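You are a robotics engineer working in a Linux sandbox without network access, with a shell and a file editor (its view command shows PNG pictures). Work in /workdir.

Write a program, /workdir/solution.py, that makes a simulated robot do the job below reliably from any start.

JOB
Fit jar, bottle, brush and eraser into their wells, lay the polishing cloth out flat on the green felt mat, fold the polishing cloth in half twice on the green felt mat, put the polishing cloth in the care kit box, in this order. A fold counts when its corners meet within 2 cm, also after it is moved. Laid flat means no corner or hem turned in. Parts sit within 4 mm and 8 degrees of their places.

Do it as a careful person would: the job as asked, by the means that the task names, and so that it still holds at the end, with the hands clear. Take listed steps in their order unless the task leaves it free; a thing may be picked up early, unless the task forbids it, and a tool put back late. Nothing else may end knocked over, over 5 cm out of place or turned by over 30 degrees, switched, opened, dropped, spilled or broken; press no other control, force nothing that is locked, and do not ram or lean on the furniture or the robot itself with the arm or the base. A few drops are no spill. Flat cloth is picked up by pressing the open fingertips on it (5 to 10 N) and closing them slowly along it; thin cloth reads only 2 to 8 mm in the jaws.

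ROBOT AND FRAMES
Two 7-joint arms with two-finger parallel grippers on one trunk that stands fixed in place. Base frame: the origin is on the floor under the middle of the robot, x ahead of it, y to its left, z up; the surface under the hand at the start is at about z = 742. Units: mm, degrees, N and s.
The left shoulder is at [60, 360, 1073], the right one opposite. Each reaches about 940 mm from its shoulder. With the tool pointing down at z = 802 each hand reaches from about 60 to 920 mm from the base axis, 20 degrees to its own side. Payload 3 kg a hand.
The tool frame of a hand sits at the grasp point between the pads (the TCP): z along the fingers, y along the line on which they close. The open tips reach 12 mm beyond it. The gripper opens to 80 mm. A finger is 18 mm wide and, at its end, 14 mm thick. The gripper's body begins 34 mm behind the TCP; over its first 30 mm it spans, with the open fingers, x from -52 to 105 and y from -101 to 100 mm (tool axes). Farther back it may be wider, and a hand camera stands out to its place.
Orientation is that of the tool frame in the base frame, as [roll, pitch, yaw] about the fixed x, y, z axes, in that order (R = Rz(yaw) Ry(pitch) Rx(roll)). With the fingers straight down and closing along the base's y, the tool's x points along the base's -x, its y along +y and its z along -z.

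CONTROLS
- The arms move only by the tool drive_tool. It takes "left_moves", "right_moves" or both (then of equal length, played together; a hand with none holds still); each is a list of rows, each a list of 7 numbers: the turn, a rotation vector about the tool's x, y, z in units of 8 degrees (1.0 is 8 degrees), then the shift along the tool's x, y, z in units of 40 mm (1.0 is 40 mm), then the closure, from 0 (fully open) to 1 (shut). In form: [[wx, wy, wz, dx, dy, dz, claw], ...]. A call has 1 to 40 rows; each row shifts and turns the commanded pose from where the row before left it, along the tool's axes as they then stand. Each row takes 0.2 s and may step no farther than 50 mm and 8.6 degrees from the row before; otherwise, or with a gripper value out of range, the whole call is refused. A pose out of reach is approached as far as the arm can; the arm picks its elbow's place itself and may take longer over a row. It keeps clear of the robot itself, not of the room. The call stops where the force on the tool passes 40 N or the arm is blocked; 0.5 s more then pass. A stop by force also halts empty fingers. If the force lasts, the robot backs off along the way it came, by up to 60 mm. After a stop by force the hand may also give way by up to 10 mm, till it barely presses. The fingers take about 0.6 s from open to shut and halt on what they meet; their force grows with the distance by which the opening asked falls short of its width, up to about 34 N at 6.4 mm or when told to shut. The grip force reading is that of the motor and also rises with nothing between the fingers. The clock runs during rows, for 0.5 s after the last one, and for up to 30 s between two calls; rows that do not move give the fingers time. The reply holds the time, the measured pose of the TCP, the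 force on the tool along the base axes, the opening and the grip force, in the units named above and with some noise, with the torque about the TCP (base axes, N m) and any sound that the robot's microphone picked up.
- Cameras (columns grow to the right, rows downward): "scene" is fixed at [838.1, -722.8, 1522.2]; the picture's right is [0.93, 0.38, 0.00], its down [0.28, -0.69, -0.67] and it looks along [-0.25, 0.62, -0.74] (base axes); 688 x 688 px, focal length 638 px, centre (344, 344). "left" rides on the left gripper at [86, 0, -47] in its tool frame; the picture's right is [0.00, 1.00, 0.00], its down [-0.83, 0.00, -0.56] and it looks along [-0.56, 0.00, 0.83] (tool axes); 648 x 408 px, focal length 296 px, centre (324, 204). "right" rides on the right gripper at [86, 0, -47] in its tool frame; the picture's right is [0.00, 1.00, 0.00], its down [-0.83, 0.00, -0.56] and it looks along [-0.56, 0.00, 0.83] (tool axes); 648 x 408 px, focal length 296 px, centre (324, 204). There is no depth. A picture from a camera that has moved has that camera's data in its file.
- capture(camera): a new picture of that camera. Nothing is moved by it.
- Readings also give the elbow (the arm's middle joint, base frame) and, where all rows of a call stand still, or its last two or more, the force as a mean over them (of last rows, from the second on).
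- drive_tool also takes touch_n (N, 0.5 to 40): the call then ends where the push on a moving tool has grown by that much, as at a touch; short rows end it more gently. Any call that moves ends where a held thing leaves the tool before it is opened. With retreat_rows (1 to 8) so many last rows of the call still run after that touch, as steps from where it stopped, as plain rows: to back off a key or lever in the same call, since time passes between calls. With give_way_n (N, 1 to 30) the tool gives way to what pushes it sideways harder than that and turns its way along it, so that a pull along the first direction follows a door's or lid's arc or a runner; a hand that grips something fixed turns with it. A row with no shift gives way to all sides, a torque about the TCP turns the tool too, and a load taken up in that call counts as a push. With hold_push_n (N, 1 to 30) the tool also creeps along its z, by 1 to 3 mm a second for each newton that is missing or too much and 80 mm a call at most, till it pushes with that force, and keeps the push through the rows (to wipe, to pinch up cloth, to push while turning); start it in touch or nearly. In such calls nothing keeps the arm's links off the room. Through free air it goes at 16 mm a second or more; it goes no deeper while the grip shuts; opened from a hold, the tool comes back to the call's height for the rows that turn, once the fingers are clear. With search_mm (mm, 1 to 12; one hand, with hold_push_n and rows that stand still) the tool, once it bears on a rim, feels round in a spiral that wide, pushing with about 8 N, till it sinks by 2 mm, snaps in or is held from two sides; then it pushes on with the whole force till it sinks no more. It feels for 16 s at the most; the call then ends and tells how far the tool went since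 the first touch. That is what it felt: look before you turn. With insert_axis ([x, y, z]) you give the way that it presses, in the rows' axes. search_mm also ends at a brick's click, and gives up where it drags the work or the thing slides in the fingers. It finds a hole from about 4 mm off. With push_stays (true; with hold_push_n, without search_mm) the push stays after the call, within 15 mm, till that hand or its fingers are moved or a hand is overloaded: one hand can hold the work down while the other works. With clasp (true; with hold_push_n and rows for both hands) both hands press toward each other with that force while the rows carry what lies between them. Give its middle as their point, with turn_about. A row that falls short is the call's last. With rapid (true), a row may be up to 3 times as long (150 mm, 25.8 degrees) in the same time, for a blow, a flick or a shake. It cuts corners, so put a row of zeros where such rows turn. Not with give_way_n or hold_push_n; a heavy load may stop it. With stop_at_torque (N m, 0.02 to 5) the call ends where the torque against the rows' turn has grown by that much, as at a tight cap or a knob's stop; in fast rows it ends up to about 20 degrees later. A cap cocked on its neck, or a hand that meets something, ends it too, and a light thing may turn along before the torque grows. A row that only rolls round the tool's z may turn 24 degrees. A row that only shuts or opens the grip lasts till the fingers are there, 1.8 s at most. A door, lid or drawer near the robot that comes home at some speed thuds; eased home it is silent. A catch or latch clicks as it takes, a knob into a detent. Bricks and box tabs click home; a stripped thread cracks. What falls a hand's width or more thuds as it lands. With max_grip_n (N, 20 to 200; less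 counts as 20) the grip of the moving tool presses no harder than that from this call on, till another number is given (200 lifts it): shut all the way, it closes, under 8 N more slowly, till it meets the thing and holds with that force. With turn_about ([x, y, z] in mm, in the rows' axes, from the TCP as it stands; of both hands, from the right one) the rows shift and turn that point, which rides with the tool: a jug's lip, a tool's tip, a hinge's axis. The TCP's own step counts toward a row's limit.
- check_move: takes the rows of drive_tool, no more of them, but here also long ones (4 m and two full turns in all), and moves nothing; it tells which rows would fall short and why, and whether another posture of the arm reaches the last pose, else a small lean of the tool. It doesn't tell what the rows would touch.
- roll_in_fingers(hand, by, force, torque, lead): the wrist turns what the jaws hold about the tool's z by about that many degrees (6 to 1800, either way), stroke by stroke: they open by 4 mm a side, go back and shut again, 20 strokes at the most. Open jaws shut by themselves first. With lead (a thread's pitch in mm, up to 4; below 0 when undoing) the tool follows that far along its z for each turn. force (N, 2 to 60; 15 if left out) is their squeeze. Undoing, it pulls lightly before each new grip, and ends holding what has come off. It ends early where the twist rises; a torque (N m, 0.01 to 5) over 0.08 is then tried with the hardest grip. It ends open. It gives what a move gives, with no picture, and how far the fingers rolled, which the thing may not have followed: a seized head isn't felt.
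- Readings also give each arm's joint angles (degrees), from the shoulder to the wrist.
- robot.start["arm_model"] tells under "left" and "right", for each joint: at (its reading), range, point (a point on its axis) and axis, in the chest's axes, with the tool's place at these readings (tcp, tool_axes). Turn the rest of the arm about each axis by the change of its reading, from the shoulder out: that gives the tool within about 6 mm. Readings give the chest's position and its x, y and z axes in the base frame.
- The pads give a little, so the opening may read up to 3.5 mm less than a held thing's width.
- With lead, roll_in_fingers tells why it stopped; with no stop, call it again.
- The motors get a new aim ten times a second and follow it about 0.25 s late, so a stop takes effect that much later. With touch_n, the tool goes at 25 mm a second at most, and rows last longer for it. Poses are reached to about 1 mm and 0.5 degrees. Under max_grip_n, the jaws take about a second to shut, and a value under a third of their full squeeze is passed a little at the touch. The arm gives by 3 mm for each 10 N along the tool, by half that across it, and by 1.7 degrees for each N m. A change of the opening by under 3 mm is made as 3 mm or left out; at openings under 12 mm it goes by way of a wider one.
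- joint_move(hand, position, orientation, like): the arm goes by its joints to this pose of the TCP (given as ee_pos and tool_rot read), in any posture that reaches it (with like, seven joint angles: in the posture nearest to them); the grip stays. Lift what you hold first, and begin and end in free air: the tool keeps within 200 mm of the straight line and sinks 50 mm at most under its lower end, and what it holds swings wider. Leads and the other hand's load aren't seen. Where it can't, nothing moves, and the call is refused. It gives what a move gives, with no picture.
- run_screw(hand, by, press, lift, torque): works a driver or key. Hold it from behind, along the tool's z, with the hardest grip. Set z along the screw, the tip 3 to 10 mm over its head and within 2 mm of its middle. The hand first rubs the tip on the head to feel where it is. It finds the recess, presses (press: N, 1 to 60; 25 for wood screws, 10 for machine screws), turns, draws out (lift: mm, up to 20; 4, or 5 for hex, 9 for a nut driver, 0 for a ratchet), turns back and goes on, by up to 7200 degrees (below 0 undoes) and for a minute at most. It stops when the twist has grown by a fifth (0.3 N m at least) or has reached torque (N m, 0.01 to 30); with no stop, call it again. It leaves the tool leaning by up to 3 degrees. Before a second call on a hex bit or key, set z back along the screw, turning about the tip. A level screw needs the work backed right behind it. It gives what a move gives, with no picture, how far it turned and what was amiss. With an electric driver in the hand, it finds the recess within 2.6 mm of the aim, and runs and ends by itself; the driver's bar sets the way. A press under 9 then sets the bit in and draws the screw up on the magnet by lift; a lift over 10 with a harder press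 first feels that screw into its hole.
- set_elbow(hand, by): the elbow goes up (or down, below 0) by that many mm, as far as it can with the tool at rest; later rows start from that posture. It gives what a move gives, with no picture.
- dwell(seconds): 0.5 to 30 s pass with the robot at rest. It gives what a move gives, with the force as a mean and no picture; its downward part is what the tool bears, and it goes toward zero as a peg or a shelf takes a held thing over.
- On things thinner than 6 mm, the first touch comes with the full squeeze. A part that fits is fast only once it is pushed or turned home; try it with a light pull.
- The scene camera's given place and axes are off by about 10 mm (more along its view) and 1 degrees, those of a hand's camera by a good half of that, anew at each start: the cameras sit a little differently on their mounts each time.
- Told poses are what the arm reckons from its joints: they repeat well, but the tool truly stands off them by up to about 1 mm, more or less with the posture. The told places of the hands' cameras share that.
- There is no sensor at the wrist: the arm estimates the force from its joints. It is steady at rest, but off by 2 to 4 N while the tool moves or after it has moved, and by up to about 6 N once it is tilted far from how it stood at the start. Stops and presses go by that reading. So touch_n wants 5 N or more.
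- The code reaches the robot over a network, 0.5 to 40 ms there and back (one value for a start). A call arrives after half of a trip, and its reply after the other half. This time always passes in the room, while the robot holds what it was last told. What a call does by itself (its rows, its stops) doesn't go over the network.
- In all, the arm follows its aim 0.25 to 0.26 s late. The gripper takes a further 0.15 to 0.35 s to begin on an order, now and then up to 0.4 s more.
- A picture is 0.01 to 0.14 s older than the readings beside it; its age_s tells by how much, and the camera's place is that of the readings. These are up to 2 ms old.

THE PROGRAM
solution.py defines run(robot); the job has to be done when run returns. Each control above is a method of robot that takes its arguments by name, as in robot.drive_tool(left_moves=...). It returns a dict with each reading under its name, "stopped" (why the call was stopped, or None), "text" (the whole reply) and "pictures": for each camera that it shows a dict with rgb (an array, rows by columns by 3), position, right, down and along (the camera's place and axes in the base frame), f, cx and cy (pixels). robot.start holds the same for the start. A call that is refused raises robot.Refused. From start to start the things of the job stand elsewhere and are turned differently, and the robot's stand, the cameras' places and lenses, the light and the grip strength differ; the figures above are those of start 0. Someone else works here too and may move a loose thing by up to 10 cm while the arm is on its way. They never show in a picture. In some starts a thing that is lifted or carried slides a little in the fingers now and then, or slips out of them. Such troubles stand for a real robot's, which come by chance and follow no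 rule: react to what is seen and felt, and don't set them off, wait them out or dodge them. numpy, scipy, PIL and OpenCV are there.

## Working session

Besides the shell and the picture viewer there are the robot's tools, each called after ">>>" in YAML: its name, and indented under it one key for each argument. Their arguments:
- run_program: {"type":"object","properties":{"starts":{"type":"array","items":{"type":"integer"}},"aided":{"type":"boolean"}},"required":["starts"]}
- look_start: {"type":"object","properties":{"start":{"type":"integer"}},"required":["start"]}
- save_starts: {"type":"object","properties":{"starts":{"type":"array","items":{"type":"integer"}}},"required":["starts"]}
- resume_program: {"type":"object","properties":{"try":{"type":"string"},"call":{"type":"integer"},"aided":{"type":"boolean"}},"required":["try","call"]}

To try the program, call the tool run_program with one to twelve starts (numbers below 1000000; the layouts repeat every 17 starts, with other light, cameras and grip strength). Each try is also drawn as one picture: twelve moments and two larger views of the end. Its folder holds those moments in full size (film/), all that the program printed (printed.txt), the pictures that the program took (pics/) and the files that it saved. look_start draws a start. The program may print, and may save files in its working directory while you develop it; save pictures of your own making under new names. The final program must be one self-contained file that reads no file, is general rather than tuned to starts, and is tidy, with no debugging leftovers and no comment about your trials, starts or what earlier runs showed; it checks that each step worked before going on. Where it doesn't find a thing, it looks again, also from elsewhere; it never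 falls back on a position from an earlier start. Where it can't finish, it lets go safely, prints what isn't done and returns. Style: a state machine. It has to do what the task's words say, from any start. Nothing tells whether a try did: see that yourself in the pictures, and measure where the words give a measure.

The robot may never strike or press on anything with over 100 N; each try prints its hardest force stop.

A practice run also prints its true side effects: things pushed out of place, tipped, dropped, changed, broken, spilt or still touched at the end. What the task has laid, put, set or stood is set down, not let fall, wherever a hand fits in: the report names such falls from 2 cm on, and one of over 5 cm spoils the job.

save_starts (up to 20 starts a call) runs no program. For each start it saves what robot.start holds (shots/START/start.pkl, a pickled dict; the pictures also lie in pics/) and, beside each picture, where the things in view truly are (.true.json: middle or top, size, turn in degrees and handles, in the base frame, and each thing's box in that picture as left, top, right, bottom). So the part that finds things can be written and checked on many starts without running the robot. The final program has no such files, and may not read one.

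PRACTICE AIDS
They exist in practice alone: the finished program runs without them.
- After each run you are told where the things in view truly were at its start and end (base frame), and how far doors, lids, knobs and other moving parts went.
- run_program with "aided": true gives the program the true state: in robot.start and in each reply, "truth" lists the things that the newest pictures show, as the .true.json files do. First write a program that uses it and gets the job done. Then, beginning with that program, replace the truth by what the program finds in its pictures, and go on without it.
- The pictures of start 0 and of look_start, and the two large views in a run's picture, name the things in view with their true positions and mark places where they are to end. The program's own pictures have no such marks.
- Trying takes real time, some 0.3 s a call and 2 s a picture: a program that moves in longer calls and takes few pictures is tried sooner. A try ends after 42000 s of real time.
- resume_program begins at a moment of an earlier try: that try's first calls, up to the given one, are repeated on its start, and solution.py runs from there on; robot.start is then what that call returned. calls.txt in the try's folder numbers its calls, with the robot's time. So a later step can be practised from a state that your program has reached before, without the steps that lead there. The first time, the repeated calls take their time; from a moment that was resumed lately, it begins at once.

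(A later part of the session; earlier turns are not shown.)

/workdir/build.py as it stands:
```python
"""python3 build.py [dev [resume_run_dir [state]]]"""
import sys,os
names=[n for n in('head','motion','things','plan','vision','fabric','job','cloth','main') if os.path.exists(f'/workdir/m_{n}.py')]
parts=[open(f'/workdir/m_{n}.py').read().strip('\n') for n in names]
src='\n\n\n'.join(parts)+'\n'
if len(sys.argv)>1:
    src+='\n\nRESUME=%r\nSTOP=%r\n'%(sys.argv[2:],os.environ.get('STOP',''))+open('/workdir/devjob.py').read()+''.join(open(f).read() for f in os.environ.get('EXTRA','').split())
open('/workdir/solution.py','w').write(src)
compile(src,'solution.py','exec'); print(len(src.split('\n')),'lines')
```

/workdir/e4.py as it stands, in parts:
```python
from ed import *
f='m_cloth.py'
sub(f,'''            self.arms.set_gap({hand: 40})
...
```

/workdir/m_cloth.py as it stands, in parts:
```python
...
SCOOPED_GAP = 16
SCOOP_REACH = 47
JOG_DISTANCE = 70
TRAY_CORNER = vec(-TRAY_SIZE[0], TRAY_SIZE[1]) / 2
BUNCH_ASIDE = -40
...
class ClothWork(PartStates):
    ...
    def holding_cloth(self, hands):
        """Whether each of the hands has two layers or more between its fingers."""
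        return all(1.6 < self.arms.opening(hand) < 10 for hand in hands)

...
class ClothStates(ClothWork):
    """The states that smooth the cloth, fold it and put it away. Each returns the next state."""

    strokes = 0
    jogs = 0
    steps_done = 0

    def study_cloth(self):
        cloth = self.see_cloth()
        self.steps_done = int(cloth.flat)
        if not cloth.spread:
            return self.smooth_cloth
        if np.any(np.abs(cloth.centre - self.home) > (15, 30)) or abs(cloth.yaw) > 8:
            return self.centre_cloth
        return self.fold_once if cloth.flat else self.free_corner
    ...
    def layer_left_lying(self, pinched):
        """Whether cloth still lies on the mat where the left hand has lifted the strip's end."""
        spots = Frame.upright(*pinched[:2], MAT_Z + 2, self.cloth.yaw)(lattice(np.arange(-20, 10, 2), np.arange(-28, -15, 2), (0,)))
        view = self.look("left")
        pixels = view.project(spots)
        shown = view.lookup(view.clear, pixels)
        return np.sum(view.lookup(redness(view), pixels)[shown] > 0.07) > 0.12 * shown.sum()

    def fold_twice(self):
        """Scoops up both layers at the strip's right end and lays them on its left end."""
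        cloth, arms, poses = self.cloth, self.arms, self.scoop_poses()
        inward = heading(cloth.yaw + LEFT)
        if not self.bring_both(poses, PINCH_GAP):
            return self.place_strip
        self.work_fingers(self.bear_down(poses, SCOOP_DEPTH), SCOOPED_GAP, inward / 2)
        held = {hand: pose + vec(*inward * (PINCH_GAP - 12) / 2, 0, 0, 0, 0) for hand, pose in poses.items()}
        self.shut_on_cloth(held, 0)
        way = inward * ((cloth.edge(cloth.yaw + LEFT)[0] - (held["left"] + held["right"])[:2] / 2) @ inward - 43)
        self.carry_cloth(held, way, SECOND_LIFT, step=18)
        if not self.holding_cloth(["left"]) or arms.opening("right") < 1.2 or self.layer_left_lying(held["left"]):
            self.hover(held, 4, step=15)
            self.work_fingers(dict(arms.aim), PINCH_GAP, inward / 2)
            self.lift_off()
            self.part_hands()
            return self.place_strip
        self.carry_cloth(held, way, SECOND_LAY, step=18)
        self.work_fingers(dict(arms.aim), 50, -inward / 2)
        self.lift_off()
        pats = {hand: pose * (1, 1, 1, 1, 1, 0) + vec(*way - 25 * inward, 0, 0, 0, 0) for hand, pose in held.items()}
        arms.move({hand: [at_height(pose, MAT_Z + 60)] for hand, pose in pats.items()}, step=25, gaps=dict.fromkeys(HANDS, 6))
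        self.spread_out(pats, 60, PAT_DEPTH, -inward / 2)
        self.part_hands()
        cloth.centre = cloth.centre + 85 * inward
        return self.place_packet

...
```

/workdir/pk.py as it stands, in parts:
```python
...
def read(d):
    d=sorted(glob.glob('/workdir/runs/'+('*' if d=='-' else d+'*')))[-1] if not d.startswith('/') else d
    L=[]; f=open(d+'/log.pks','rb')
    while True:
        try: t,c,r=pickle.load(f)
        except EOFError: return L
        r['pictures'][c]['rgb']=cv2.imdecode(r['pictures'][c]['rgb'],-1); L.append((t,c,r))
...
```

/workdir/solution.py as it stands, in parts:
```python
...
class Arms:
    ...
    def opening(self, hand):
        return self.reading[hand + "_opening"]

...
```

```bash
cd /workdir; cat sc.py; cat fs.py; cat pk2.py; cat st.py; ls runs | tail -40
```

```text
# first scoop of each try: where L's TCP stood relative to B's corner, forces, outcome
import sys,glob,re,numpy as np
for r in sys.argv[1:]:
  for d in sorted(glob.glob('/workdir/runs/'+r+'*')):
    cur=None;on=False;prev=None;done=False;info=None
    for l in open(d+'/trace.txt'):
        if l.startswith('== fold_twice'): on=True
        m=re.match(r'\s+truth polishing cloth (\[\[.*\]\])(.*)',l)
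        if m and not info: cur=np.array(eval(m[1]))
        if on and l.startswith('#') and '| l' in l:
            g=re.search(r'\| l (\[.*?\]) (\[.*?\]) F(\[.*?\]) o([\d.]+).*\| r (\[.*?\]) (\[.*?\]) F(\[.*?\]) o([\d.]+)',l)
            if g and 'max_grip_n\': 200' in l and not info:
                P=eval(prev[1]); Q=eval(prev[5])
                info='L-c1 %+.0f,%+.0f z%.1f F%.0f rot%s| c2-c1 %+d,%+d | R z%.1f F%.0f | after: L F%s o%s R F%s'%(P[0]-cur[1,0],P[1]-cur[1,1],P[2],eval(prev[3])[2],eval(prev[2])[0],*(cur[2]-cur[1])[:2],Q[2],eval(prev[7])[2],np.round(eval(g[3])).astype(int).tolist(),g[4],np.round(eval(g[7])).astype(int).tolist())
            if g: prev=g
        if on and l.startswith('   @ Dlift'):
            C=np.array(eval(re.search(r'\[\[.*?\]\]',l)[0])); ok='MISS' if C[1,2]<772 else 'ride' if C[2,2]>795 else 'ok'
            print(d[-3:],ok.ljust(4),info,re.search(r' o \[([\d.]+)',l)[1]); break
# python3 fs.py RUN: corners relative to c0 at each stage of fold 2 and after
import sys,glob,re,numpy as np
skip=sys.argv[2].split(',') if len(sys.argv)>2 else []
for d in sorted(glob.glob('/workdir/runs/'+sys.argv[1]+'*'),key=lambda d:int(d.split('start')[-1])):
    print(d.split('start')[-1],*[l[l.find('VARIANT')+11:] for l in open(d+'/printed.txt').read().split('\n') if 'VARIANT' in l]); st=''; on=False; cur=None; last=None
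    def out(tag,extra=''):
        C=cur; M=max(np.linalg.norm(a-b) for a in C for b in C)
        if tag not in skip: print('   %-7s c0 %d,%d |'%(tag,*C[0][:2]),' '.join('%d,%d,%d'%(*(p-C[0])[:2],p[2]-742) for p in C[1:]),'M%d'%M if M<200 else '',extra)
    for l in open(d+'/trace.txt'):
        if l.startswith('=='):
            if on and st in('take_packet','check_packet'): out(st[:5])
            st=l.split()[1]
            if st=='fold_twice': on=True; out('strip')
        m=re.match(r'\s+truth polishing cloth (\[\[.*\]\])(.*)',l)
        if m: cur=np.array(eval(m[1]))
        if on and l.startswith('   @ '): out(l.split()[1],l[l.find(' o '):].strip().split('] ')[0] if 'lift' in l else '')
        if on and l.startswith('#') and re.search('out of reach|passed its|blocked',l): print('      !',st,l[l.rfind('(row'):][:70] if 'reach' in l else l[20:130])
# corners relative to c0 at every look from the pat on, in the packet's own frame (u: along fold-2 flip, v: toward the open edge)
import sys,glob,re,numpy as np
for d in sorted(sum([glob.glob('/workdir/runs/'+r+'*') for r in sys.argv[1:]],[])):
    st='';on=False;out=[]
    for l in open(d+'/trace.txt'):
        if l.startswith('=='):
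            st=l.split()[1]
            if st=='fold_twice': out=[]
            on=on or st=='place_packet'
        m=re.match(r'\s+truth polishing cloth (\[\[.*\]\])(.*)',l)
        if m and (on or st=='fold_twice'):
            C=np.array(eval(m[1])); M=max(np.linalg.norm(a-b) for a in C for b in C); D=(C[1:]-C[0])[:,:2]
            if st.startswith(('check','knock','jog')): D=D@np.array([[0,-1],[1,0]])
            t='%s %s M%d'%(st[:2],' '.join('%d,%d'%tuple(p) for p in D),M)
            if st=='fold_twice': out=[t]
            elif not out or out[-1][3:]!=t[3:]: out.append(t)
    print(d[-3:],' | '.join(out))
# python3 st.py RUN...: states run in each try, compact
import sys,glob,re
from itertools import groupby
AB={'smooth_cloth':'sm','centre_cloth':'ce','fold_once':'F1','fold_twice':'F2','free_corner':'CORNER','hang_out':'HANG','place_strip':'ps','place_packet':'pp','take_packet':'tp','stow_packet':'st','check_packet':'ck','check_parts':'cp','inspect_part':'insp','search_part':'SEARCH','stand_part':'stand','take_part':'t','insert_part':'i','square_packet':'sq'}
for r in sys.argv[1:]:
  for d in sorted(glob.glob('/workdir/runs/'+r+'*'),key=lambda d:int(d.split('start')[-1])):
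    try: S=[l.split()[1] for l in open(d+'/trace.txt') if l.startswith('==')]
    except: continue
    S=[AB.get(s,s) for s in S if s not in('choose_part','let_go','carry_part','study_cloth','survey')]
    P=open(d+'/printed.txt').read(); m=re.search(r'Stopped: (.*)',P); n=re.search(r'Not done: (.*)',P)
    k=next((i for i,s in enumerate(S) if s in('sm','ce','F1')),len(S))
    print(d.split('/')[-1].replace('start',''),'t%d i%d'%(S[:k].count('t'),S[:k].count('i')),' '.join(s+(str(c) if c>1 else '') for s,c in((s,len(list(g))) for s,g in groupby(S[k:]))),'|',m[1][:50] if m else '', n[1][:30] if n and not m else '')
100_start234
100_start235
100_start236
100_start237
100_start238
100_start239
100_start240
100_start241
100_start242
100_start243
100_start244
101_start245
101_start246
101_start247
101_start248
101_start249
101_start250
101_start251
101_start252
101_start253
101_start254
101_start255
101_start256
102_start231
103_start127
104_start127
105_start263
105_start265
105_start268
105_start271
105_start272
105_start280
105_start282
105_start285
105_start288
105_start289
105_start297
105_start314
106_start263
107_start263
```

```bash
cd /workdir; for r in 097 098 099 100 101 105; do echo "== $r"; python3 sc.py $r 2>&1 | head -20; done
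```

```text
== 097
209 MISS L-c1 -154,-4 z758.5 F22 rot179.9| c2-c1 -4,+3 | R z758.3 F17 | after: L F[-1, 1, 3] o20.5 R F[0, -1, 2] 3.2
210 MISS L-c1 -154,-4 z758.9 F20 rot179.9| c2-c1 -4,+3 | R z759.2 F20 | after: L F[2, 0, 3] o18.9 R F[0, 1, 5] 15.1
211 MISS L-c1 -153,-4 z758.3 F20 rot180.0| c2-c1 -3,+2 | R z758.5 F19 | after: L F[-2, -2, 19] o22.8 R F[-1, 0, 15] 14.0
212 MISS L-c1 -152,-15 z759.0 F14 rot180.0| c2-c1 -4,+3 | R z757.6 F16 | after: L F[-1, 0, 2] o21.1 R F[2, 1, 4] 3.5
213 MISS L-c1 -156,-15 z759.0 F18 rot-180.0| c2-c1 -6,+3 | R z758.6 F18 | after: L F[-1, 0, 3] o40.1 R F[1, 5, 0] 2.4
214 MISS L-c1 -150,-14 z759.0 F22 rot180.0| c2-c1 -2,+3 | R z758.4 F20 | after: L F[2, 1, 3] o20.9 R F[3, -4, 3] 14.9
215 MISS L-c1 -152,-12 z759.1 F20 rot179.9| c2-c1 -5,+3 | R z758.0 F15 | after: L F[-2, -1, 4] o48.8 R F[-1, -2, 0] 14.9
216 MISS L-c1 -153,-3 z758.2 F17 rot180.0| c2-c1 -3,+2 | R z758.6 F17 | after: L F[1, 0, 1] o39.3 R F[0, 0, 2] 2.6
217 MISS L-c1 -154,-8 z758.8 F19 rot-180.0| c2-c1 -5,+3 | R z759.0 F18 | after: L F[0, 4, 3] o20.5 R F[1, 1, 3] 3.5
218 MISS L-c1 -152,-6 z758.5 F18 rot-180.0| c2-c1 -6,+3 | R z758.0 F16 | after: L F[-2, -1, -1] o20.3 R F[0, 0, 1] 14.5
219 MISS L-c1 -155,-6 z758.4 F20 rot-180.0| c2-c1 -5,+4 | R z758.2 F17 | after: L F[1, 1, 4] o25.6 R F[-2, -1, 3] 14.5
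220 MISS L-c1 -146,-9 z758.8 F19 rot-180.0| c2-c1 +3,+6 | R z758.7 F17 | after: L F[-1, -2, 0] o20.5 R F[0, -1, 1] 5.4
== 098
== 099
222 MISS L-c1 -152,-6 z759.1 F19 rot180.0| c2-c1 -4,+3 | R z759.4 F22 | after: L F[0, 1, 3] o31.2 R F[0, -1, 3] 2.6
224 MISS L-c1 -152,-3 z759.1 F26 rot179.9| c2-c1 -4,+3 | R z758.6 F21 | after: L F[-3, 0, 2] o20.7 R F[1, 0, 2] 3.1
225 MISS L-c1 -153,-8 z759.5 F22 rot-179.9| c2-c1 -2,+2 | R z758.0 F22 | after: L F[0, -1, 4] o40.0 R F[1, 1, 3] 2.6
226 MISS L-c1 -153,-7 z758.7 F24 rot-180.0| c2-c1 -3,+2 | R z758.2 F21 | after: L F[-2, -1, 4] o35.9 R F[-1, 1, 0] 3.3
228 MISS L-c1 -155,-6 z759.3 F19 rot180.0| c2-c1 -5,+2 | R z758.7 F20 | after: L F[0, 0, 2] o22.6 R F[0, 1, 2] 3.1
229 MISS L-c1 -152,-7 z758.9 F21 rot179.9| c2-c1 -2,+3 | R z758.5 F19 | after: L F[2, 0, 3] o21.1 R F[0, 0, 5] 3.5
230 MISS L-c1 -153,-7 z758.8 F22 rot179.9| c2-c1 -3,+2 | R z758.4 F21 | after: L F[1, 0, 2] o34.6 R F[0, -1, 1] 2.7
== 100
233 ok   L-c1 -9,+17 z757.5 F14 rot-177.5| c2-c1 +2,+2 | R z757.9 F15 | after: L F[0, 2, 1] o42.2 R F[-1, -2, -1] 6.0
234 ok   L-c1 -10,+19 z756.8 F11 rot-177.0| c2-c1 +2,+4 | R z757.9 F17 | after: L F[0, -2, 1] o15.8 R F[0, 1, 2] 4.9
235 ok   L-c1 -8,+18 z757.2 F11 rot-177.4| c2-c1 +6,+4 | R z758.2 F14 | after: L F[2, 0, 0] o33.0 R F[-1, -1, 2] 5.5
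236 ok   L-c1 -11,+18 z757.8 F15 rot-177.4| c2-c1 +2,+5 | R z758.3 F13 | after: L F[-1, -2, 0] o17.8 R F[-1, 1, 2] 5.1
237 MISS L-c1 -10,+18 z757.7 F15 rot-177.4| c2-c1 +2,+3 | R z758.4 F11 | after: L F[-2, 0, 1] o15.0 R F[2, 0, -3] 3.8
238 MISS L-c1 -10,+19 z756.9 F10 rot-177.2| c2-c1 +1,+2 | R z757.9 F15 | after: L F[-3, 0, 2] o14.2 R F[-1, 2, 2] 2.6
239 ride L-c1 -10,+18 z757.7 F14 rot-177.5| c2-c1 +2,+5 | R z758.1 F16 | after: L F[-1, 1, 2] o16.1 R F[0, -1, 1] 3.4
240 ok   L-c1 -10,+18 z757.2 F12 rot-177.5| c2-c1 +1,+2 | R z757.8 F15 | after: L F[0, 0, 0] o15.0 R F[1, -1, 2] 8.0
241 ok   L-c1 -10,+18 z757.4 F15 rot-177.4| c2-c1 +3,+4 | R z759.0 F14 | after: L F[-1, -1, 2] o15.1 R F[-1, 2, 4] 6.8
242 ok   L-c1 -12,+16 z757.6 F13 rot-177.4| c2-c1 +1,+4 | R z757.9 F17 | after: L F[-1, 1, 0] o32.7 R F[1, -1, 1] 5.3
243 ok   L-c1 -11,+16 z757.5 F12 rot-177.4| c2-c1 +2,+5 | R z758.1 F13 | after: L F[-1, -3, 10] o14.2 R F[-3, -4, 14] 5.5
244 ok   L-c1 -11,+18 z757.4 F13 rot-177.4| c2-c1 +1,+1 | R z758.4 F15 | after: L F[0, -3, 13] o15.1 R F[-1, -10, 16] 4.9
== 101
245 ok   L-c1 -19,+17 z758.4 F16 rot-177.3| c2-c1 +2,+4 | R z758.4 F8 | after: L F[1, -1, 2] o17.1 R F[0, -1, 1] 5.3
246 ok   L-c1 -19,+17 z758.2 F16 rot-177.7| c2-c1 +3,+4 | R z759.6 F10 | after: L F[0, -6, 11] o14.4 R F[0, -2, 10] 5.4
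247 ok   L-c1 -7,+19 z758.1 F14 rot-177.5| c2-c1 +17,+4 | R z758.4 F9 | after: L F[0, -3, 12] o15.0 R F[1, -3, 10] 11.5
248 ok   L-c1 -20,+16 z758.2 F15 rot-177.3| c2-c1 +2,+4 | R z758.0 F7 | after: L F[0, -3, 12] o16.2 R F[-3, -2, 6] 6.1
249 ok   L-c1 -19,+18 z758.8 F15 rot-177.5| c2-c1 +3,+4 | R z758.4 F13 | after: L F[-2, -4, 12] o14.3 R F[-3, -4, 13] 5.9
250 ok   L-c1 -20,+16 z757.8 F12 rot-177.3| c2-c1 +1,+4 | R z758.4 F9 | after: L F[1, 2, -1] o15.4 R F[-1, -1, 3] 6.1
251 ok   L-c1 -22,+18 z758.0 F18 rot-177.4| c2-c1 +3,+5 | R z759.0 F5 | after: L F[1, -6, 14] o15.3 R F[0, -4, 6] 5.5
252 MISS L-c1 -18,+17 z758.1 F11 rot-177.3| c2-c1 +1,+1 | R z758.5 F13 | after: L F[-2, 1, 3] o16.0 R F[2, 1, 1] 14.7
253 ok   L-c1 -22,+19 z758.1 F15 rot-177.4| c2-c1 +1,+3 | R z758.7 F11 | after: L F[-3, -1, 4] o17.1 R F[0, 0, 3] 9.5
254 ok   L-c1 -19,+18 z758.1 F18 rot-177.5| c2-c1 +1,+3 | R z758.8 F10 | after: L F[-1, -2, 5] o14.6 R F[1, 0, 2] 9.9
255 ok   L-c1 -18,+20 z758.1 F16 rot-177.3| c2-c1 +2,+3 | R z758.6 F11 | after: L F[0, -4, 12] o14.1 R F[-1, -3, 9] 5.8
256 ok   L-c1 -20,+19 z757.6 F15 rot-177.3| c2-c1 +1,+4 | R z758.6 F12 | after: L F[0, -1, 3] o16.5 R F[-1, 0, 3] 6.1
== 105
```

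```bash
cd /workdir; cat > gr.py <<'E'
# python3 gr.py RUN...: openings at each fold-2 lift / lay, and spreads after
import sys,glob,re,numpy as np
for r in sys.argv[1:]:
  for d in sorted(glob.glob('/workdir/runs/'+r+'*'),key=lambda d:int(d.split('start')[-1])):
    st='';out=[];cur=None;shut=False;first=False;Ms=[]
    for l in open(d+'/trace.txt'):
        if l.startswith('=='):
            st=l.split()[1]
            if st=='fold_twice': out.append([]); shut=False; Ms=[]
        m=re.match(r'\s+truth polishing cloth (\[\[.*\]\])(.*)',l)
        if m:
            C=np.array(eval(m[1])); M=max(np.linalg.norm(a-b) for a in C for b in C)
            if out and st not in('fold_twice','place_strip'): Ms.append(st[:2]+'%d'%M)
        if st=='fold_twice' and l.startswith('#') and '| l' in l:
            o=re.findall(r' o([\d.]+) g',l)
            if "max_grip_n': 20}" in l: shut=True
            if shut and len(o)==2 and max(map(float,o))<30 and len(out[-1])<5: out[-1].append('%s/%s'%tuple(o))
    print(d[-3:],' || '.join(' '.join(o) for o in out),'=>',' '.join(Ms))
E
python3 gr.py 100 101 105
```

```text
233 6.2/3.6 6.0/3.4 6.0/3.4 6.2/3.6 5.6/6.0 => pl17 ta16 ch30
234 4.9/2.0 4.9/2.0 4.9/2.0 5.6/2.2 5.3/6.1 => pl72 pl68 ta64 ch43
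235 5.7/3.5 5.5/3.5 5.5/3.5 5.9/3.7 5.3/6.8 => pl16 ta12 ch28 ch25
236 4.9/14.0 5.1/14.0 5.1/14.0 5.1/14.0 5.1/13.5 => pl28 ta26 ch30
237 3.8/3.5 3.8/3.5 3.8/3.5 || 3.5/10.8 3.5/10.8 3.5/10.8 3.5/10.8 3.5/3.8 || 3.1/13.6 3.1/13.6 3.1/13.6 3.1/13.6 2.8/13.6 || 4.2/7.3 4.2/7.0 4.2/7.0 || 4.5/5.2 4.5/4.2 4.5/4.2 4.5/4.2 5.2/5.9 => pl18 ta20 ch51
238 2.6/3.3 2.6/3.3 2.6/3.3 || 3.3/3.6 3.3/3.6 3.3/3.6 || 5.6/3.6 4.0/3.6 4.3/3.6 || 4.6/3.3 4.6/3.3 4.6/3.3 4.6/3.3 6.3/5.0 => pl39 ta38 ch36 ch38
239 3.4/3.4 3.4/3.2 3.4/3.2 || 3.4/3.6 3.4/3.4 3.4/3.5 || 3.4/3.7 3.4/3.5 3.4/3.5 || 3.4/3.8 3.4/3.4 3.4/3.6 || 3.4/3.0 3.4/3.1 3.4/3.1 || 7.1/4.3 7.0/2.9 7.0/2.9 7.0/3.2 7.0/6.2 => pl38 ta39 ch41
240 8.4/7.0 8.0/7.0 8.0/7.0 8.0/7.3 5.6/4.9 => pl15 ta12 ch10 ch14
241 6.8/3.5 6.8/3.5 6.8/3.5 6.8/3.6 5.6/6.5 => pl15 ta8 ch23
242 5.6/3.3 5.3/3.3 5.3/3.3 5.6/3.3 6.3/5.6 => pl13 ta13 ch19 ch18
243 5.5/3.5 5.5/3.5 5.5/3.5 5.8/3.5 7.0/6.1 => pl13 ta13 ch11 ch13
244 4.9/3.9 4.9/3.9 4.9/3.9 5.5/3.9 6.2/7.3 => pl14 ta15 ch22 ch19
245 5.3/3.4 5.3/3.4 5.3/3.6 5.6/7.0 5.6/5.9 => pl15 ta14 jo22 ch14
246 5.4/9.3 5.4/9.3 5.4/9.0 6.4/5.4 2.9/5.4 => pl12 jo16 ch11
247 11.5/3.8 11.5/3.8 11.5/3.8 11.5/3.8 11.5/3.8 || 6.0/4.0 6.0/4.0 6.0/4.0 7.0/6.2 0.0/6.2 => pl28 jo29 ch20
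248 6.1/13.5 6.1/13.5 6.1/13.5 6.1/13.5 6.1/13.5 => pl14 jo13 ch10
249 6.5/3.5 5.9/3.5 6.2/3.8 5.1/5.1 5.1/5.1 => pl12 ta15 jo16 ch12
250 6.4/12.8 6.4/12.8 6.4/12.8 6.4/12.8 6.1/12.8 => pl13 ta14 jo25 ch13
251 5.5/3.6 5.5/3.5 5.6/3.6 6.9/5.2 5.7/5.2 => pl11 ta12 jo19 ch15
252 14.7/2.8 14.7/2.8 14.7/2.8 14.7/2.8 14.7/2.5 || 6.3/5.0 6.2/5.0 6.3/5.7 6.3/6.6 6.3/5.3 => pl15 jo22 ch12
253 9.5/6.2 9.5/3.9 9.5/4.8 6.2/5.3 6.2/5.3 => pl22 jo25 ch17
254 10.1/2.1 10.1/2.1 10.1/2.1 10.1/2.1 9.9/1.9 => pl18 jo20 ch23
255 6.1/3.5 5.8/3.5 6.1/4.2 6.7/6.4 5.8/6.4 => pl11 ta12 jo20 ch9
256 6.1/3.6 6.1/3.6 6.1/3.6 5.1/6.3 5.1/6.3 => pl12 ta11 jo18 ch9
263 6.0/6.6 6.0/2.7 6.0/2.7 6.0/6.9 6.0/5.7 => pl39 pl39 ta36 ch39 ch42
265 15.0/3.5 15.0/3.5 15.0/3.5 15.0/3.5 15.0/3.5 || 14.5/3.5 14.5/3.5 14.5/3.5 14.5/3.5 2.8/3.5 => pl20 pl17 ta16 ch25 ch15
268 5.7/3.4 5.5/3.4 5.7/3.4 5.3/5.1 5.3/5.1 => pl15 pl14 ta15 ch12 ch15
271 4.9/3.6 4.9/3.5 5.3/3.5 5.7/6.8 5.7/5.9 => pl16 pl15 ta14 ch12 ch11
272 5.4/3.2 5.4/3.2 5.8/4.2 5.8/6.4 5.8/6.4 => pl17 pl15 ta13 ch25 ch11
280 6.1/3.8 5.8/3.5 6.1/3.5 5.8/5.4 5.8/5.4 => pl15 pl15 ta14 ch28 ch16
282 4.9/6.3 4.9/5.1 5.1/5.1 6.1/6.5 6.1/5.3 => pl20 pl18 ta17 ch22 ch11
285 5.4/3.4 5.8/3.4 5.8/3.7 6.8/5.1 5.8/5.1 => pl15 pl15 ta11 ch22 ch10
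288 14.6/3.7 14.6/3.7 14.6/3.7 14.6/3.7 15.0/3.7 || 5.1/8.2 5.1/4.8 5.4/5.1 6.8/5.1 5.4/5.1 => pl19 pl20 ta17 ch26 ch13
289 5.1/3.5 5.1/3.5 5.4/3.5 6.5/6.2 6.2/6.2 => pl18 pl18 ta16 ch20 ch12
297 6.2/3.6 6.0/3.6 6.2/4.1 5.5/5.3 5.5/5.3 => pl34 pl31 ta14 ch21 ch17
314 6.5/3.4 6.2/3.4 6.5/3.6 4.9/5.7 4.9/5.7 => pl13 pl9 ta9 ch17 ch11
```

```bash
cd /workdir; cat ed.py; python3 - <<'E'
s=open('m_cloth.py').read()
s=s.replace('''SCOOP_REACH = 47
''','''SCOOP_REACH = 47
NEAT_SCOOP = {"left": (4.6, 9.0), "right": (3.0, SCOOPED_GAP)}
''')
s=s.replace('''    strokes = 0
    jogs = 0
''','''    strokes = 0
    scoops = 0
    jogs = 0
''')
s=s.replace('''    def fold_twice(self):
''','''    def scooped_neatly(self, pinched):
        """Whether each hand holds the layers of the strip's end and no more. After some tries more is let pass."""
        self.scoops += 1
        slack = 0.4 * np.clip(self.scoops - 4, 0, 4)
        return (all(low - slack < self.arms.opening(hand) < high + slack for hand, (low, high) in NEAT_SCOOP.items())
                and not self.layer_left_lying(pinched))

    def fold_twice(self):
''')
s=s.replace('''        if not self.holding_cloth(["left"]) or arms.opening("right") < 1.2 or self.layer_left_lying(held["left"]):
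''','''        if not self.scooped_neatly(held["left"]):
''')
open('m_cloth.py','w').write(s)
E
python3 build.py; python3 -m pyflakes solution.py 2>&1 | head
```

```text
def sub(f,a,b,cnt=1):
    s=open(f).read(); assert a in s,(f,a); open(f,'w').write(s.replace(a,b,cnt))
def between(f,a,b,new):
    s=open(f).read(); i=s.index(a); j=s.index(b,i) if b else len(s); open(f,'w').write(s[:i]+new+s[j:])
1862 lines
python3.13: No module named pyflakes
```

>>> run_program:
  starts: [1000,1001,1002,1003,1004,1005,1006,1007,1008,1009,1010,1011]

```text
start 1000: the program ran to its end; ended at 411 s after 284 calls; force stops 0; side effects: none; picture: runs/108_start1000/film.png
truly, at the start (base frame, mm): shoe cream jar middle [715.0, -62.0, 763.0], turned 164.0 degrees; sole wash bottle middle [607.0, -32.0, 788.0], turned -163.0 degrees; polish brush middle [508.0, -128.0, 760.0], turned 117.0 degrees; suede eraser middle [784.0, -142.0, 758.0], turned -76.0 degrees; polishing cloth middle [694.0, 143.0, 753.0], its own corners [[587.0, 227.0, 744.0], [517.0, 114.0, 743.0], [805.0, 93.0, 743.0], [864.0, 192.0, 750.0]], 39% lying open; green felt mat top [710.0, -115.0, 742.0], turned 90.0 degrees; care kit box top [616.0, -420.0, 746.0], turned -90.0 degrees; care kit box middle [655.0, -420.0, 755.0], turned -90.0 degrees; number one cube middle [580.0, 440.0, 754.0], turned -96.0 degrees; harbour style block middle [642.0, 445.0, 754.0], turned -87.0 degrees
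truly, at the end (base frame, mm): shoe cream jar middle [756.0, -355.0, 771.0], turned 173.0 degrees; sole wash bottle middle [757.0, -411.0, 796.0], turned -163.0 degrees; polish brush middle [773.0, -478.0, 768.0], turned 90.0 degrees; suede eraser middle [735.0, -478.0, 766.0], turned -90.0 degrees; polishing cloth middle [590.0, -392.0, 751.0], its own corners [[525.0, -320.0, 747.0], [516.0, -321.0, 763.0], [516.0, -322.0, 750.0], [518.0, -325.0, 749.0]], 25% lying open; green felt mat top [710.0, -115.0, 742.0], turned 90.0 degrees; care kit box top [616.0, -420.0, 746.0], turned -90.0 degrees; number one cube middle [580.0, 440.0, 754.0], turned -96.0 degrees; dune style block middle [580.0, 530.0, 754.0], turned -90.0 degrees; harbour style block middle [642.0, 445.0, 754.0], turned -87.0 degrees; number zero cube middle [642.0, 530.0, 754.0], turned -82.0 degrees; care kit box middle [655.0, -420.0, 755.0], turned -90.0 degrees; meadow style block middle [704.0, 530.0, 754.0], turned -88.0 degrees; sale header middle [780.0, 460.0, 781.0], turned -90.0 degrees; header rack middle [780.0, 460.0, 750.0], turned -90.0 degrees
Done.

start 1001: the program ran to its end; ended at 412 s after 281 calls; force stops 0; side effects: none; picture: runs/108_start1001/film.png
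truly, at the start (base frame, mm): shoe cream jar middle [718.0, -70.0, 763.0], turned -51.0 degrees; sole wash bottle middle [577.0, 77.0, 788.0], turned -21.0 degrees; polish brush middle [578.0, -12.0, 760.0], turned -5.0 degrees; suede eraser middle [709.0, 53.0, 758.0], turned -177.0 degrees; polishing cloth middle [725.0, 266.0, 753.0], its own corners [[624.0, 358.0, 744.0], [546.0, 250.0, 743.0], [830.0, 207.0, 743.0], [899.0, 296.0, 750.0]], 39% lying open; green felt mat top [710.0, 35.0, 742.0], turned 90.0 degrees; care kit box top [616.0, -270.0, 746.0], turned -90.0 degrees; care kit box middle [655.0, -270.0, 755.0], turned -90.0 degrees
truly, at the end (base frame, mm): shoe cream jar middle [757.0, -203.0, 771.0], turned -51.0 degrees; sole wash bottle middle [758.0, -261.0, 796.0], turned -21.0 degrees; polish brush middle [773.0, -328.0, 768.0], turned 90.0 degrees; suede eraser middle [736.0, -328.0, 766.0], turned 90.0 degrees; polishing cloth middle [589.0, -242.0, 751.0], its own corners [[525.0, -171.0, 747.0], [526.0, -174.0, 758.0], [516.0, -174.0, 754.0], [516.0, -171.0, 748.0]], 26% lying open; green felt mat top [710.0, 35.0, 742.0], turned 90.0 degrees; care kit box top [616.0, -270.0, 746.0], turned -90.0 degrees; number one cube middle [580.0, 590.0, 754.0], turned -96.0 degrees; harbour style block middle [642.0, 595.0, 754.0], turned -87.0 degrees; dune style block middle [580.0, 680.0, 754.0], turned -90.0 degrees; care kit box middle [655.0, -270.0, 755.0], turned -90.0 degrees; number zero cube middle [642.0, 680.0, 754.0], turned -82.0 degrees
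Done.

start 1002: the program ran to its end; ended at 497 s after 337 calls; force stops 1, the hardest at 40 N; side effects: none; picture: runs/108_start1002/film.png
truly, at the start (base frame, mm): shoe cream jar middle [576.0, -161.0, 763.0], turned -24.0 degrees; sole wash bottle middle [564.0, -26.0, 788.0], turned 89.0 degrees; polish brush middle [755.0, -20.0, 760.0], turned 97.0 degrees; suede eraser middle [730.0, -126.0, 758.0], turned -45.0 degrees; polishing cloth middle [741.0, 130.0, 753.0], its own corners [[636.0, 217.0, 744.0], [563.0, 106.0, 743.0], [849.0, 75.0, 743.0], [914.0, 169.0, 750.0]], 39% lying open; green felt mat top [710.0, -65.0, 742.0], turned 90.0 degrees; care kit box top [616.0, -370.0, 746.0], turned -90.0 degrees; care kit box middle [655.0, -370.0, 755.0], turned -90.0 degrees; harbour style block middle [642.0, 495.0, 754.0], turned -87.0 degrees; number one cube middle [580.0, 490.0, 754.0], turned -96.0 degrees; sale header middle [780.0, 510.0, 781.0], turned -90.0 degrees
truly, at the end (base frame, mm): shoe cream jar middle [757.0, -304.0, 771.0], turned -25.0 degrees; sole wash bottle middle [758.0, -362.0, 796.0], turned 89.0 degrees; polish brush middle [772.0, -428.0, 768.0], turned -90.0 degrees; suede eraser middle [734.0, -428.0, 766.0], turned -90.0 degrees; polishing cloth middle [589.0, -342.0, 750.0], its own corners [[522.0, -271.0, 747.0], [518.0, -274.0, 759.0], [516.0, -271.0, 754.0], [516.0, -271.0, 749.0]], 27% lying open; green felt mat top [710.0, -65.0, 742.0], turned 90.0 degrees; care kit box top [616.0, -370.0, 746.0], turned -90.0 degrees; number one cube middle [580.0, 490.0, 754.0], turned -96.0 degrees; dune style block middle [580.0, 580.0, 754.0], turned -90.0 degrees; harbour style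 block middle [642.0, 495.0, 754.0], turned -87.0 degrees; number zero cube middle [642.0, 580.0, 754.0], turned -82.0 degrees; care kit box middle [655.0, -370.0, 755.0], turned -90.0 degrees; meadow style block middle [704.0, 580.0, 754.0], turned -88.0 degrees; sale header middle [780.0, 510.0, 781.0], turned -90.0 degrees; header rack middle [780.0, 510.0, 750.0], turned -90.0 degrees
Done.

start 1003: the program ran to its end; ended at 429 s after 293 calls; force stops 0; side effects: none; picture: runs/108_start1003/film.png
truly, at the start (base frame, mm): shoe cream jar middle [779.0, 176.0, 763.0], turned 117.0 degrees; sole wash bottle middle [700.0, -105.0, 788.0], turned -44.0 degrees; polish brush middle [730.0, 13.0, 760.0], turned -164.0 degrees; suede eraser middle [550.0, 39.0, 758.0], turned -73.0 degrees; polishing cloth middle [722.0, 338.0, 753.0], its own corners [[606.0, 411.0, 744.0], [550.0, 291.0, 743.0], [836.0, 298.0, 743.0], [887.0, 401.0, 749.0]], 40% lying open; green felt mat top [710.0, 35.0, 742.0], turned 90.0 degrees; care kit box top [616.0, -270.0, 746.0], turned -90.0 degrees; number one cube middle [580.0, 590.0, 754.0], turned -96.0 degrees; harbour style block middle [642.0, 595.0, 754.0], turned -87.0 degrees; care kit box middle [655.0, -270.0, 755.0], turned -90.0 degrees; sale header middle [780.0, 610.0, 781.0], turned -90.0 degrees; dune style block middle [580.0, 680.0, 754.0], turned -90.0 degrees; number zero cube middle [642.0, 680.0, 754.0], turned -82.0 degrees; header rack middle [780.0, 610.0, 750.0], turned -90.0 degrees; meadow style block middle [704.0, 680.0, 754.0], turned -88.0 degrees
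truly, at the end (base frame, mm): shoe cream jar middle [757.0, -204.0, 771.0], turned 104.0 degrees; sole wash bottle middle [758.0, -262.0, 796.0], turned -44.0 degrees; polish brush middle [772.0, -327.0, 768.0], turned -90.0 degrees; suede eraser middle [735.0, -328.0, 766.0], turned -90.0 degrees; polishing cloth middle [591.0, -242.0, 750.0], its own corners [[526.0, -171.0, 747.0], [524.0, -176.0, 759.0], [520.0, -178.0, 751.0], [518.0, -171.0, 750.0]], 28% lying open; green felt mat top [710.0, 35.0, 742.0], turned 90.0 degrees; care kit box top [616.0, -270.0, 746.0], turned -90.0 degrees; number one cube middle [580.0, 590.0, 754.0], turned -96.0 degrees; harbour style block middle [642.0, 595.0, 754.0], turned -87.0 degrees; dune style block middle [580.0, 680.0, 754.0], turned -90.0 degrees; care kit box middle [655.0, -270.0, 755.0], turned -90.0 degrees; number zero cube middle [642.0, 680.0, 754.0], turned -82.0 degrees
Done.

start 1004: the program ran to its end; ended at 574 s after 385 calls; force stops 1, the hardest at 40 N; side effects: none; picture: runs/108_start1004/film.png
truly, at the start (base frame, mm): shoe cream jar middle [771.0, 137.0, 763.0], turned 8.0 degrees; sole wash bottle middle [644.0, 92.0, 788.0], turned 176.0 degrees; polish brush middle [727.0, -63.0, 760.0], turned -42.0 degrees; suede eraser middle [636.0, -26.0, 758.0], turned 113.0 degrees; polishing cloth middle [732.0, 289.0, 753.0], its own corners [[635.0, 385.0, 744.0], [553.0, 282.0, 743.0], [834.0, 224.0, 743.0], [907.0, 314.0, 749.0]], 39% lying open; green felt mat top [710.0, 35.0, 742.0], turned 90.0 degrees; care kit box top [616.0, -270.0, 746.0], turned -90.0 degrees; care kit box middle [655.0, -270.0, 755.0], turned -90.0 degrees; number one cube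 middle [580.0, 590.0, 754.0], turned -96.0 degrees; harbour style block middle [642.0, 595.0, 754.0], turned -87.0 degrees; sale header middle [780.0, 610.0, 781.0], turned -90.0 degrees
truly, at the end (base frame, mm): shoe cream jar middle [757.0, -203.0, 771.0], turned 5.0 degrees; sole wash bottle middle [757.0, -261.0, 796.0], turned 175.0 degrees; polish brush middle [773.0, -327.0, 768.0], turned 90.0 degrees; suede eraser middle [735.0, -327.0, 766.0], turned 90.0 degrees; polishing cloth middle [588.0, -242.0, 750.0], its own corners [[520.0, -171.0, 747.0], [521.0, -174.0, 760.0], [516.0, -171.0, 753.0], [516.0, -171.0, 749.0]], 27% lying open; green felt mat top [710.0, 35.0, 742.0], turned 90.0 degrees; care kit box top [616.0, -270.0, 746.0], turned -90.0 degrees; number one cube middle [580.0, 590.0, 754.0], turned -96.0 degrees; harbour style block middle [642.0, 595.0, 754.0], turned -87.0 degrees; dune style block middle [580.0, 680.0, 754.0], turned -90.0 degrees; care kit box middle [655.0, -270.0, 755.0], turned -90.0 degrees; number zero cube middle [642.0, 680.0, 754.0], turned -82.0 degrees
Done.

start 1005: the program ran to its end; ended at 414 s after 287 calls; force stops 0; side effects: none; picture: runs/108_start1005/film.png
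truly, at the start (base frame, mm): shoe cream jar middle [651.0, -90.0, 763.0], turned 116.0 degrees; sole wash bottle middle [700.0, 81.0, 788.0], turned -176.0 degrees; polish brush middle [536.0, -148.0, 760.0], turned -88.0 degrees; suede eraser middle [670.0, -206.0, 758.0], turned -46.0 degrees; polishing cloth middle [694.0, 240.0, 753.0], its own corners [[586.0, 324.0, 744.0], [517.0, 210.0, 743.0], [804.0, 189.0, 743.0], [865.0, 286.0, 746.0]], 40% lying open; green felt mat top [710.0, -65.0, 742.0], turned 90.0 degrees; care kit box top [616.0, -370.0, 746.0], turned -90.0 degrees; care kit box middle [655.0, -370.0, 755.0], turned -90.0 degrees; number one cube middle [580.0, 490.0, 754.0], turned -96.0 degrees; harbour style block middle [642.0, 495.0, 754.0], turned -87.0 degrees
truly, at the end (base frame, mm): shoe cream jar middle [758.0, -304.0, 771.0], turned 117.0 degrees; sole wash bottle middle [758.0, -361.0, 796.0], turned -176.0 degrees; polish brush middle [774.0, -428.0, 768.0], turned -90.0 degrees; suede eraser middle [735.0, -427.0, 766.0], turned 90.0 degrees; polishing cloth middle [590.0, -341.0, 751.0], its own corners [[520.0, -271.0, 747.0], [518.0, -271.0, 757.0], [516.0, -274.0, 756.0], [516.0, -273.0, 749.0]], 26% lying open; green felt mat top [710.0, -65.0, 742.0], turned 90.0 degrees; care kit box top [616.0, -370.0, 746.0], turned -90.0 degrees; harbour style block middle [642.0, 495.0, 754.0], turned -87.0 degrees; care kit box middle [655.0, -370.0, 755.0], turned -90.0 degrees; sale header middle [780.0, 510.0, 781.0], turned -90.0 degrees
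Done.

start 1006: the program ran to its end; ended at 386 s after 253 calls; force stops 1, the hardest at 58 N; side effects: none; picture: runs/108_start1006/film.png
truly, at the start (base frame, mm): shoe cream jar middle [721.0, 160.0, 763.0], turned -170.0 degrees; sole wash bottle middle [563.0, -6.0, 788.0], turned 32.0 degrees; polish brush middle [727.0, 20.0, 760.0], turned -111.0 degrees; suede eraser middle [626.0, 75.0, 758.0], turned 134.0 degrees; polishing cloth middle [722.0, 270.0, 753.0], its own corners [[614.0, 352.0, 744.0], [546.0, 240.0, 743.0], [833.0, 219.0, 743.0], [892.0, 317.0, 747.0]], 38% lying open; green felt mat top [710.0, 35.0, 742.0], turned 90.0 degrees; care kit box top [616.0, -270.0, 746.0], turned -90.0 degrees; care kit box middle [655.0, -270.0, 755.0], turned -90.0 degrees; number one cube middle [580.0, 590.0, 754.0], turned -96.0 degrees; harbour style block middle [642.0, 595.0, 754.0], turned -87.0 degrees
truly, at the end (base frame, mm): shoe cream jar middle [757.0, -203.0, 771.0], turned -170.0 degrees; sole wash bottle middle [758.0, -262.0, 796.0], turned 32.0 degrees; polish brush middle [775.0, -328.0, 768.0], turned -91.0 degrees; suede eraser middle [735.0, -327.0, 766.0], turned 90.0 degrees; polishing cloth middle [590.0, -242.0, 751.0], its own corners [[516.0, -175.0, 747.0], [521.0, -171.0, 755.0], [518.0, -171.0, 754.0], [516.0, -181.0, 749.0]], 26% lying open; green felt mat top [710.0, 35.0, 742.0], turned 90.0 degrees; care kit box top [616.0, -270.0, 746.0], turned -90.0 degrees; care kit box middle [655.0, -270.0, 755.0], turned -90.0 degrees
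Done.

start 1007: the program ran to its end; ended at 394 s after 275 calls; force stops 0; side effects: none; picture: runs/108_start1007/film.png
truly, at the start (base frame, mm): shoe cream jar middle [575.0, 49.0, 763.0], turned 173.0 degrees; sole wash bottle middle [753.0, 34.0, 788.0], turned 107.0 degrees; polish brush middle [727.0, -106.0, 760.0], turned 113.0 degrees; suede eraser middle [575.0, -182.0, 758.0], turned 45.0 degrees; polishing cloth middle [705.0, 215.0, 753.0], its own corners [[593.0, 294.0, 744.0], [530.0, 177.0, 743.0], [818.0, 170.0, 743.0], [873.0, 269.0, 750.0]], 38% lying open; green felt mat top [710.0, -65.0, 742.0], turned 90.0 degrees; care kit box top [616.0, -370.0, 746.0], turned -90.0 degrees; number one cube middle [580.0, 490.0, 754.0], turned -96.0 degrees; care kit box middle [655.0, -370.0, 755.0], turned -90.0 degrees; harbour style block middle [642.0, 495.0, 754.0], turned -87.0 degrees; sale header middle [780.0, 510.0, 781.0], turned -90.0 degrees; header rack middle [780.0, 510.0, 750.0], turned -90.0 degrees; dune style block middle [580.0, 580.0, 754.0], turned -90.0 degrees; number zero cube middle [642.0, 580.0, 754.0], turned -82.0 degrees; meadow style block middle [704.0, 580.0, 754.0], turned -88.0 degrees
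truly, at the end (base frame, mm): shoe cream jar middle [757.0, -304.0, 771.0], turned 173.0 degrees; sole wash bottle middle [758.0, -363.0, 796.0], turned 107.0 degrees; polish brush middle [773.0, -429.0, 768.0], turned 90.0 degrees; suede eraser middle [734.0, -427.0, 766.0], turned 90.0 degrees; polishing cloth middle [591.0, -342.0, 750.0], its own corners [[534.0, -271.0, 747.0], [526.0, -272.0, 761.0], [521.0, -271.0, 756.0], [525.0, -271.0, 747.0]], 27% lying open; green felt mat top [710.0, -65.0, 742.0], turned 90.0 degrees; care kit box top [616.0, -370.0, 746.0], turned -90.0 degrees; number one cube middle [580.0, 490.0, 754.0], turned -96.0 degrees; dune style block middle [580.0, 580.0, 754.0], turned -90.0 degrees; harbour style block middle [642.0, 495.0, 754.0], turned -87.0 degrees; number zero cube middle [642.0, 580.0, 754.0], turned -82.0 degrees; care kit box middle [655.0, -370.0, 755.0], turned -90.0 degrees; meadow style block middle [704.0, 580.0, 754.0], turned -88.0 degrees; sale header middle [780.0, 510.0, 781.0], turned -90.0 degrees; header rack middle [780.0, 510.0, 750.0], turned -90.0 degrees
Done.

start 1008: the program ran to its end; ended at 373 s after 274 calls; force stops 0; side effects: none; picture: runs/108_start1008/film.png
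truly, at the start (base frame, mm): shoe cream jar middle [588.0, 87.0, 763.0], turned 40.0 degrees; sole wash bottle middle [768.0, -9.0, 788.0], turned -25.0 degrees; polish brush middle [497.0, -53.0, 760.0], turned 88.0 degrees; suede eraser middle [638.0, 172.0, 758.0], turned -173.0 degrees; polishing cloth middle [704.0, 322.0, 753.0], its own corners [[604.0, 415.0, 744.0], [526.0, 306.0, 743.0], [809.0, 261.0, 743.0], [877.0, 353.0, 747.0]], 39% lying open; green felt mat top [710.0, 35.0, 742.0], turned 90.0 degrees; care kit box top [616.0, -270.0, 746.0], turned -90.0 degrees; care kit box middle [655.0, -270.0, 755.0], turned -90.0 degrees; number one cube middle [580.0, 590.0, 754.0], turned -96.0 degrees
truly, at the end (base frame, mm): shoe cream jar middle [758.0, -203.0, 771.0], turned 40.0 degrees; sole wash bottle middle [758.0, -261.0, 796.0], turned -26.0 degrees; polish brush middle [773.0, -326.0, 768.0], turned 90.0 degrees; suede eraser middle [735.0, -327.0, 766.0], turned 91.0 degrees; polishing cloth middle [593.0, -242.0, 751.0], its own corners [[524.0, -171.0, 747.0], [517.0, -171.0, 754.0], [516.0, -172.0, 753.0], [522.0, -178.0, 749.0]], 27% lying open; green felt mat top [710.0, 35.0, 742.0], turned 90.0 degrees; care kit box top [616.0, -270.0, 746.0], turned -90.0 degrees; number one cube middle [580.0, 590.0, 754.0], turned -96.0 degrees; harbour style block middle [642.0, 595.0, 754.0], turned -87.0 degrees; dune style block middle [580.0, 680.0, 754.0], turned -90.0 degrees; care kit box middle [655.0, -270.0, 755.0], turned -90.0 degrees; number zero cube middle [642.0, 680.0, 754.0], turned -82.0 degrees
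Done.

start 1009: the program ran to its end; ended at 428 s after 291 calls; force stops 0; side effects: none; picture: runs/108_start1009/film.png
truly, at the start (base frame, mm): shoe cream jar middle [612.0, 60.0, 763.0], turned 175.0 degrees; sole wash bottle middle [605.0, -69.0, 788.0], turned 27.0 degrees; polish brush middle [724.0, -10.0, 760.0], turned 103.0 degrees; suede eraser middle [579.0, -191.0, 758.0], turned 137.0 degrees; polishing cloth middle [695.0, 200.0, 753.0], its own corners [[602.0, 300.0, 744.0], [516.0, 198.0, 743.0], [795.0, 133.0, 743.0], [871.0, 218.0, 750.0]], 39% lying open; green felt mat top [710.0, -65.0, 742.0], turned 90.0 degrees; care kit box top [616.0, -370.0, 746.0], turned -90.0 degrees; care kit box middle [655.0, -370.0, 755.0], turned -90.0 degrees; number one cube middle [580.0, 490.0, 754.0], turned -96.0 degrees; harbour style block middle [642.0, 495.0, 754.0], turned -87.0 degrees
truly, at the end (base frame, mm): shoe cream jar middle [758.0, -303.0, 771.0], turned -175.0 degrees; sole wash bottle middle [758.0, -361.0, 796.0], turned 27.0 degrees; polish brush middle [773.0, -428.0, 768.0], turned 90.0 degrees; suede eraser middle [734.0, -429.0, 766.0], turned -90.0 degrees; polishing cloth middle [589.0, -341.0, 750.0], its own corners [[521.0, -271.0, 747.0], [519.0, -271.0, 757.0], [516.0, -271.0, 754.0], [516.0, -271.0, 749.0]], 26% lying open; green felt mat top [710.0, -65.0, 742.0], turned 90.0 degrees; care kit box top [616.0, -370.0, 746.0], turned -90.0 degrees; number one cube middle [580.0, 490.0, 754.0], turned -96.0 degrees; dune style block middle [580.0, 580.0, 754.0], turned -90.0 degrees; harbour style block middle [642.0, 495.0, 754.0], turned -87.0 degrees; number zero cube middle [642.0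, 580.0, 754.0], turned -82.0 degrees; care kit box middle [655.0, -370.0, 755.0], turned -90.0 degrees; meadow style block middle [704.0, 580.0, 754.0], turned -88.0 degrees; sale header middle [780.0, 510.0, 781.0], turned -90.0 degrees; header rack middle [780.0, 510.0, 750.0], turned -90.0 degrees
Done.

start 1010: the program ran to its end; ended at 391 s after 267 calls; force stops 0; side effects: none; picture: runs/108_start1010/film.png
truly, at the start (base frame, mm): shoe cream jar middle [579.0, 15.0, 763.0], turned 118.0 degrees; sole wash bottle middle [666.0, -115.0, 788.0], turned -130.0 degrees; polish brush middle [592.0, -186.0, 760.0], turned 101.0 degrees; suede eraser middle [764.0, -23.0, 758.0], turned 144.0 degrees; polishing cloth middle [734.0, 223.0, 753.0], its own corners [[631.0, 314.0, 744.0], [555.0, 206.0, 743.0], [839.0, 164.0, 743.0], [907.0, 258.0, 749.0]], 39% lying open; green felt mat top [710.0, -65.0, 742.0], turned 90.0 degrees; care kit box top [616.0, -370.0, 746.0], turned -90.0 degrees; care kit box middle [655.0, -370.0, 755.0], turned -90.0 degrees; number one cube middle [580.0, 490.0, 754.0], turned -96.0 degrees; harbour style block middle [642.0, 495.0, 754.0], turned -87.0 degrees
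truly, at the end (base frame, mm): shoe cream jar middle [757.0, -304.0, 771.0], turned 118.0 degrees; sole wash bottle middle [758.0, -362.0, 796.0], turned -130.0 degrees; polish brush middle [774.0, -428.0, 768.0], turned 90.0 degrees; suede eraser middle [736.0, -428.0, 766.0], turned 90.0 degrees; polishing cloth middle [590.0, -341.0, 751.0], its own corners [[521.0, -271.0, 747.0], [521.0, -274.0, 759.0], [517.0, -274.0, 759.0], [516.0, -272.0, 749.0]], 26% lying open; green felt mat top [710.0, -65.0, 742.0], turned 90.0 degrees; care kit box top [617.0, -370.0, 746.0], turned -90.0 degrees; number one cube middle [580.0, 490.0, 754.0], turned -96.0 degrees; dune style block middle [580.0, 580.0, 754.0], turned -90.0 degrees; harbour style block middle [642.0, 495.0, 754.0], turned -87.0 degrees; number zero cube middle [642.0, 580.0, 754.0], turned -82.0 degrees; care kit box middle [656.0, -370.0, 755.0], turned -90.0 degrees; meadow style block middle [704.0, 580.0, 754.0], turned -88.0 degrees; sale header middle [780.0, 510.0, 781.0], turned -90.0 degrees; header rack middle [780.0, 510.0, 750.0], turned -90.0 degrees
Done.

start 1011: the program ran to its end; ended at 378 s after 266 calls; force stops 0; side effects: none; picture: runs/108_start1011/film.png
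truly, at the start (base frame, mm): shoe cream jar middle [708.0, 9.0, 763.0], turned -91.0 degrees; sole wash bottle middle [650.0, 121.0, 788.0], turned -131.0 degrees; polish brush middle [580.0, 39.0, 760.0], turned 120.0 degrees; suede eraser middle [791.0, -45.0, 758.0], turned 76.0 degrees; polishing cloth middle [785.0, 337.0, 753.0], its own corners [[663.0, 399.0, 744.0], [617.0, 274.0, 743.0], [902.0, 307.0, 743.0], [945.0, 412.0, 750.0]], 39% lying open; green felt mat top [760.0, 35.0, 742.0], turned 90.0 degrees; care kit box top [666.0, -270.0, 746.0], turned -90.0 degrees; care kit box middle [705.0, -270.0, 755.0], turned -90.0 degrees; number one cube middle [630.0, 590.0, 754.0], turned -96.0 degrees
truly, at the end (base frame, mm): shoe cream jar middle [807.0, -203.0, 771.0], turned -91.0 degrees; sole wash bottle middle [807.0, -262.0, 796.0], turned -131.0 degrees; polish brush middle [823.0, -327.0, 768.0], turned 90.0 degrees; suede eraser middle [786.0, -327.0, 766.0], turned 90.0 degrees; polishing cloth middle [639.0, -242.0, 751.0], its own corners [[573.0, -171.0, 747.0], [573.0, -174.0, 757.0], [566.0, -172.0, 752.0], [567.0, -171.0, 749.0]], 26% lying open; green felt mat top [760.0, 35.0, 742.0], turned 90.0 degrees; care kit box top [666.0, -270.0, 746.0], turned -90.0 degrees; care kit box middle [705.0, -270.0, 755.0], turned -90.0 degrees
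Done.
```

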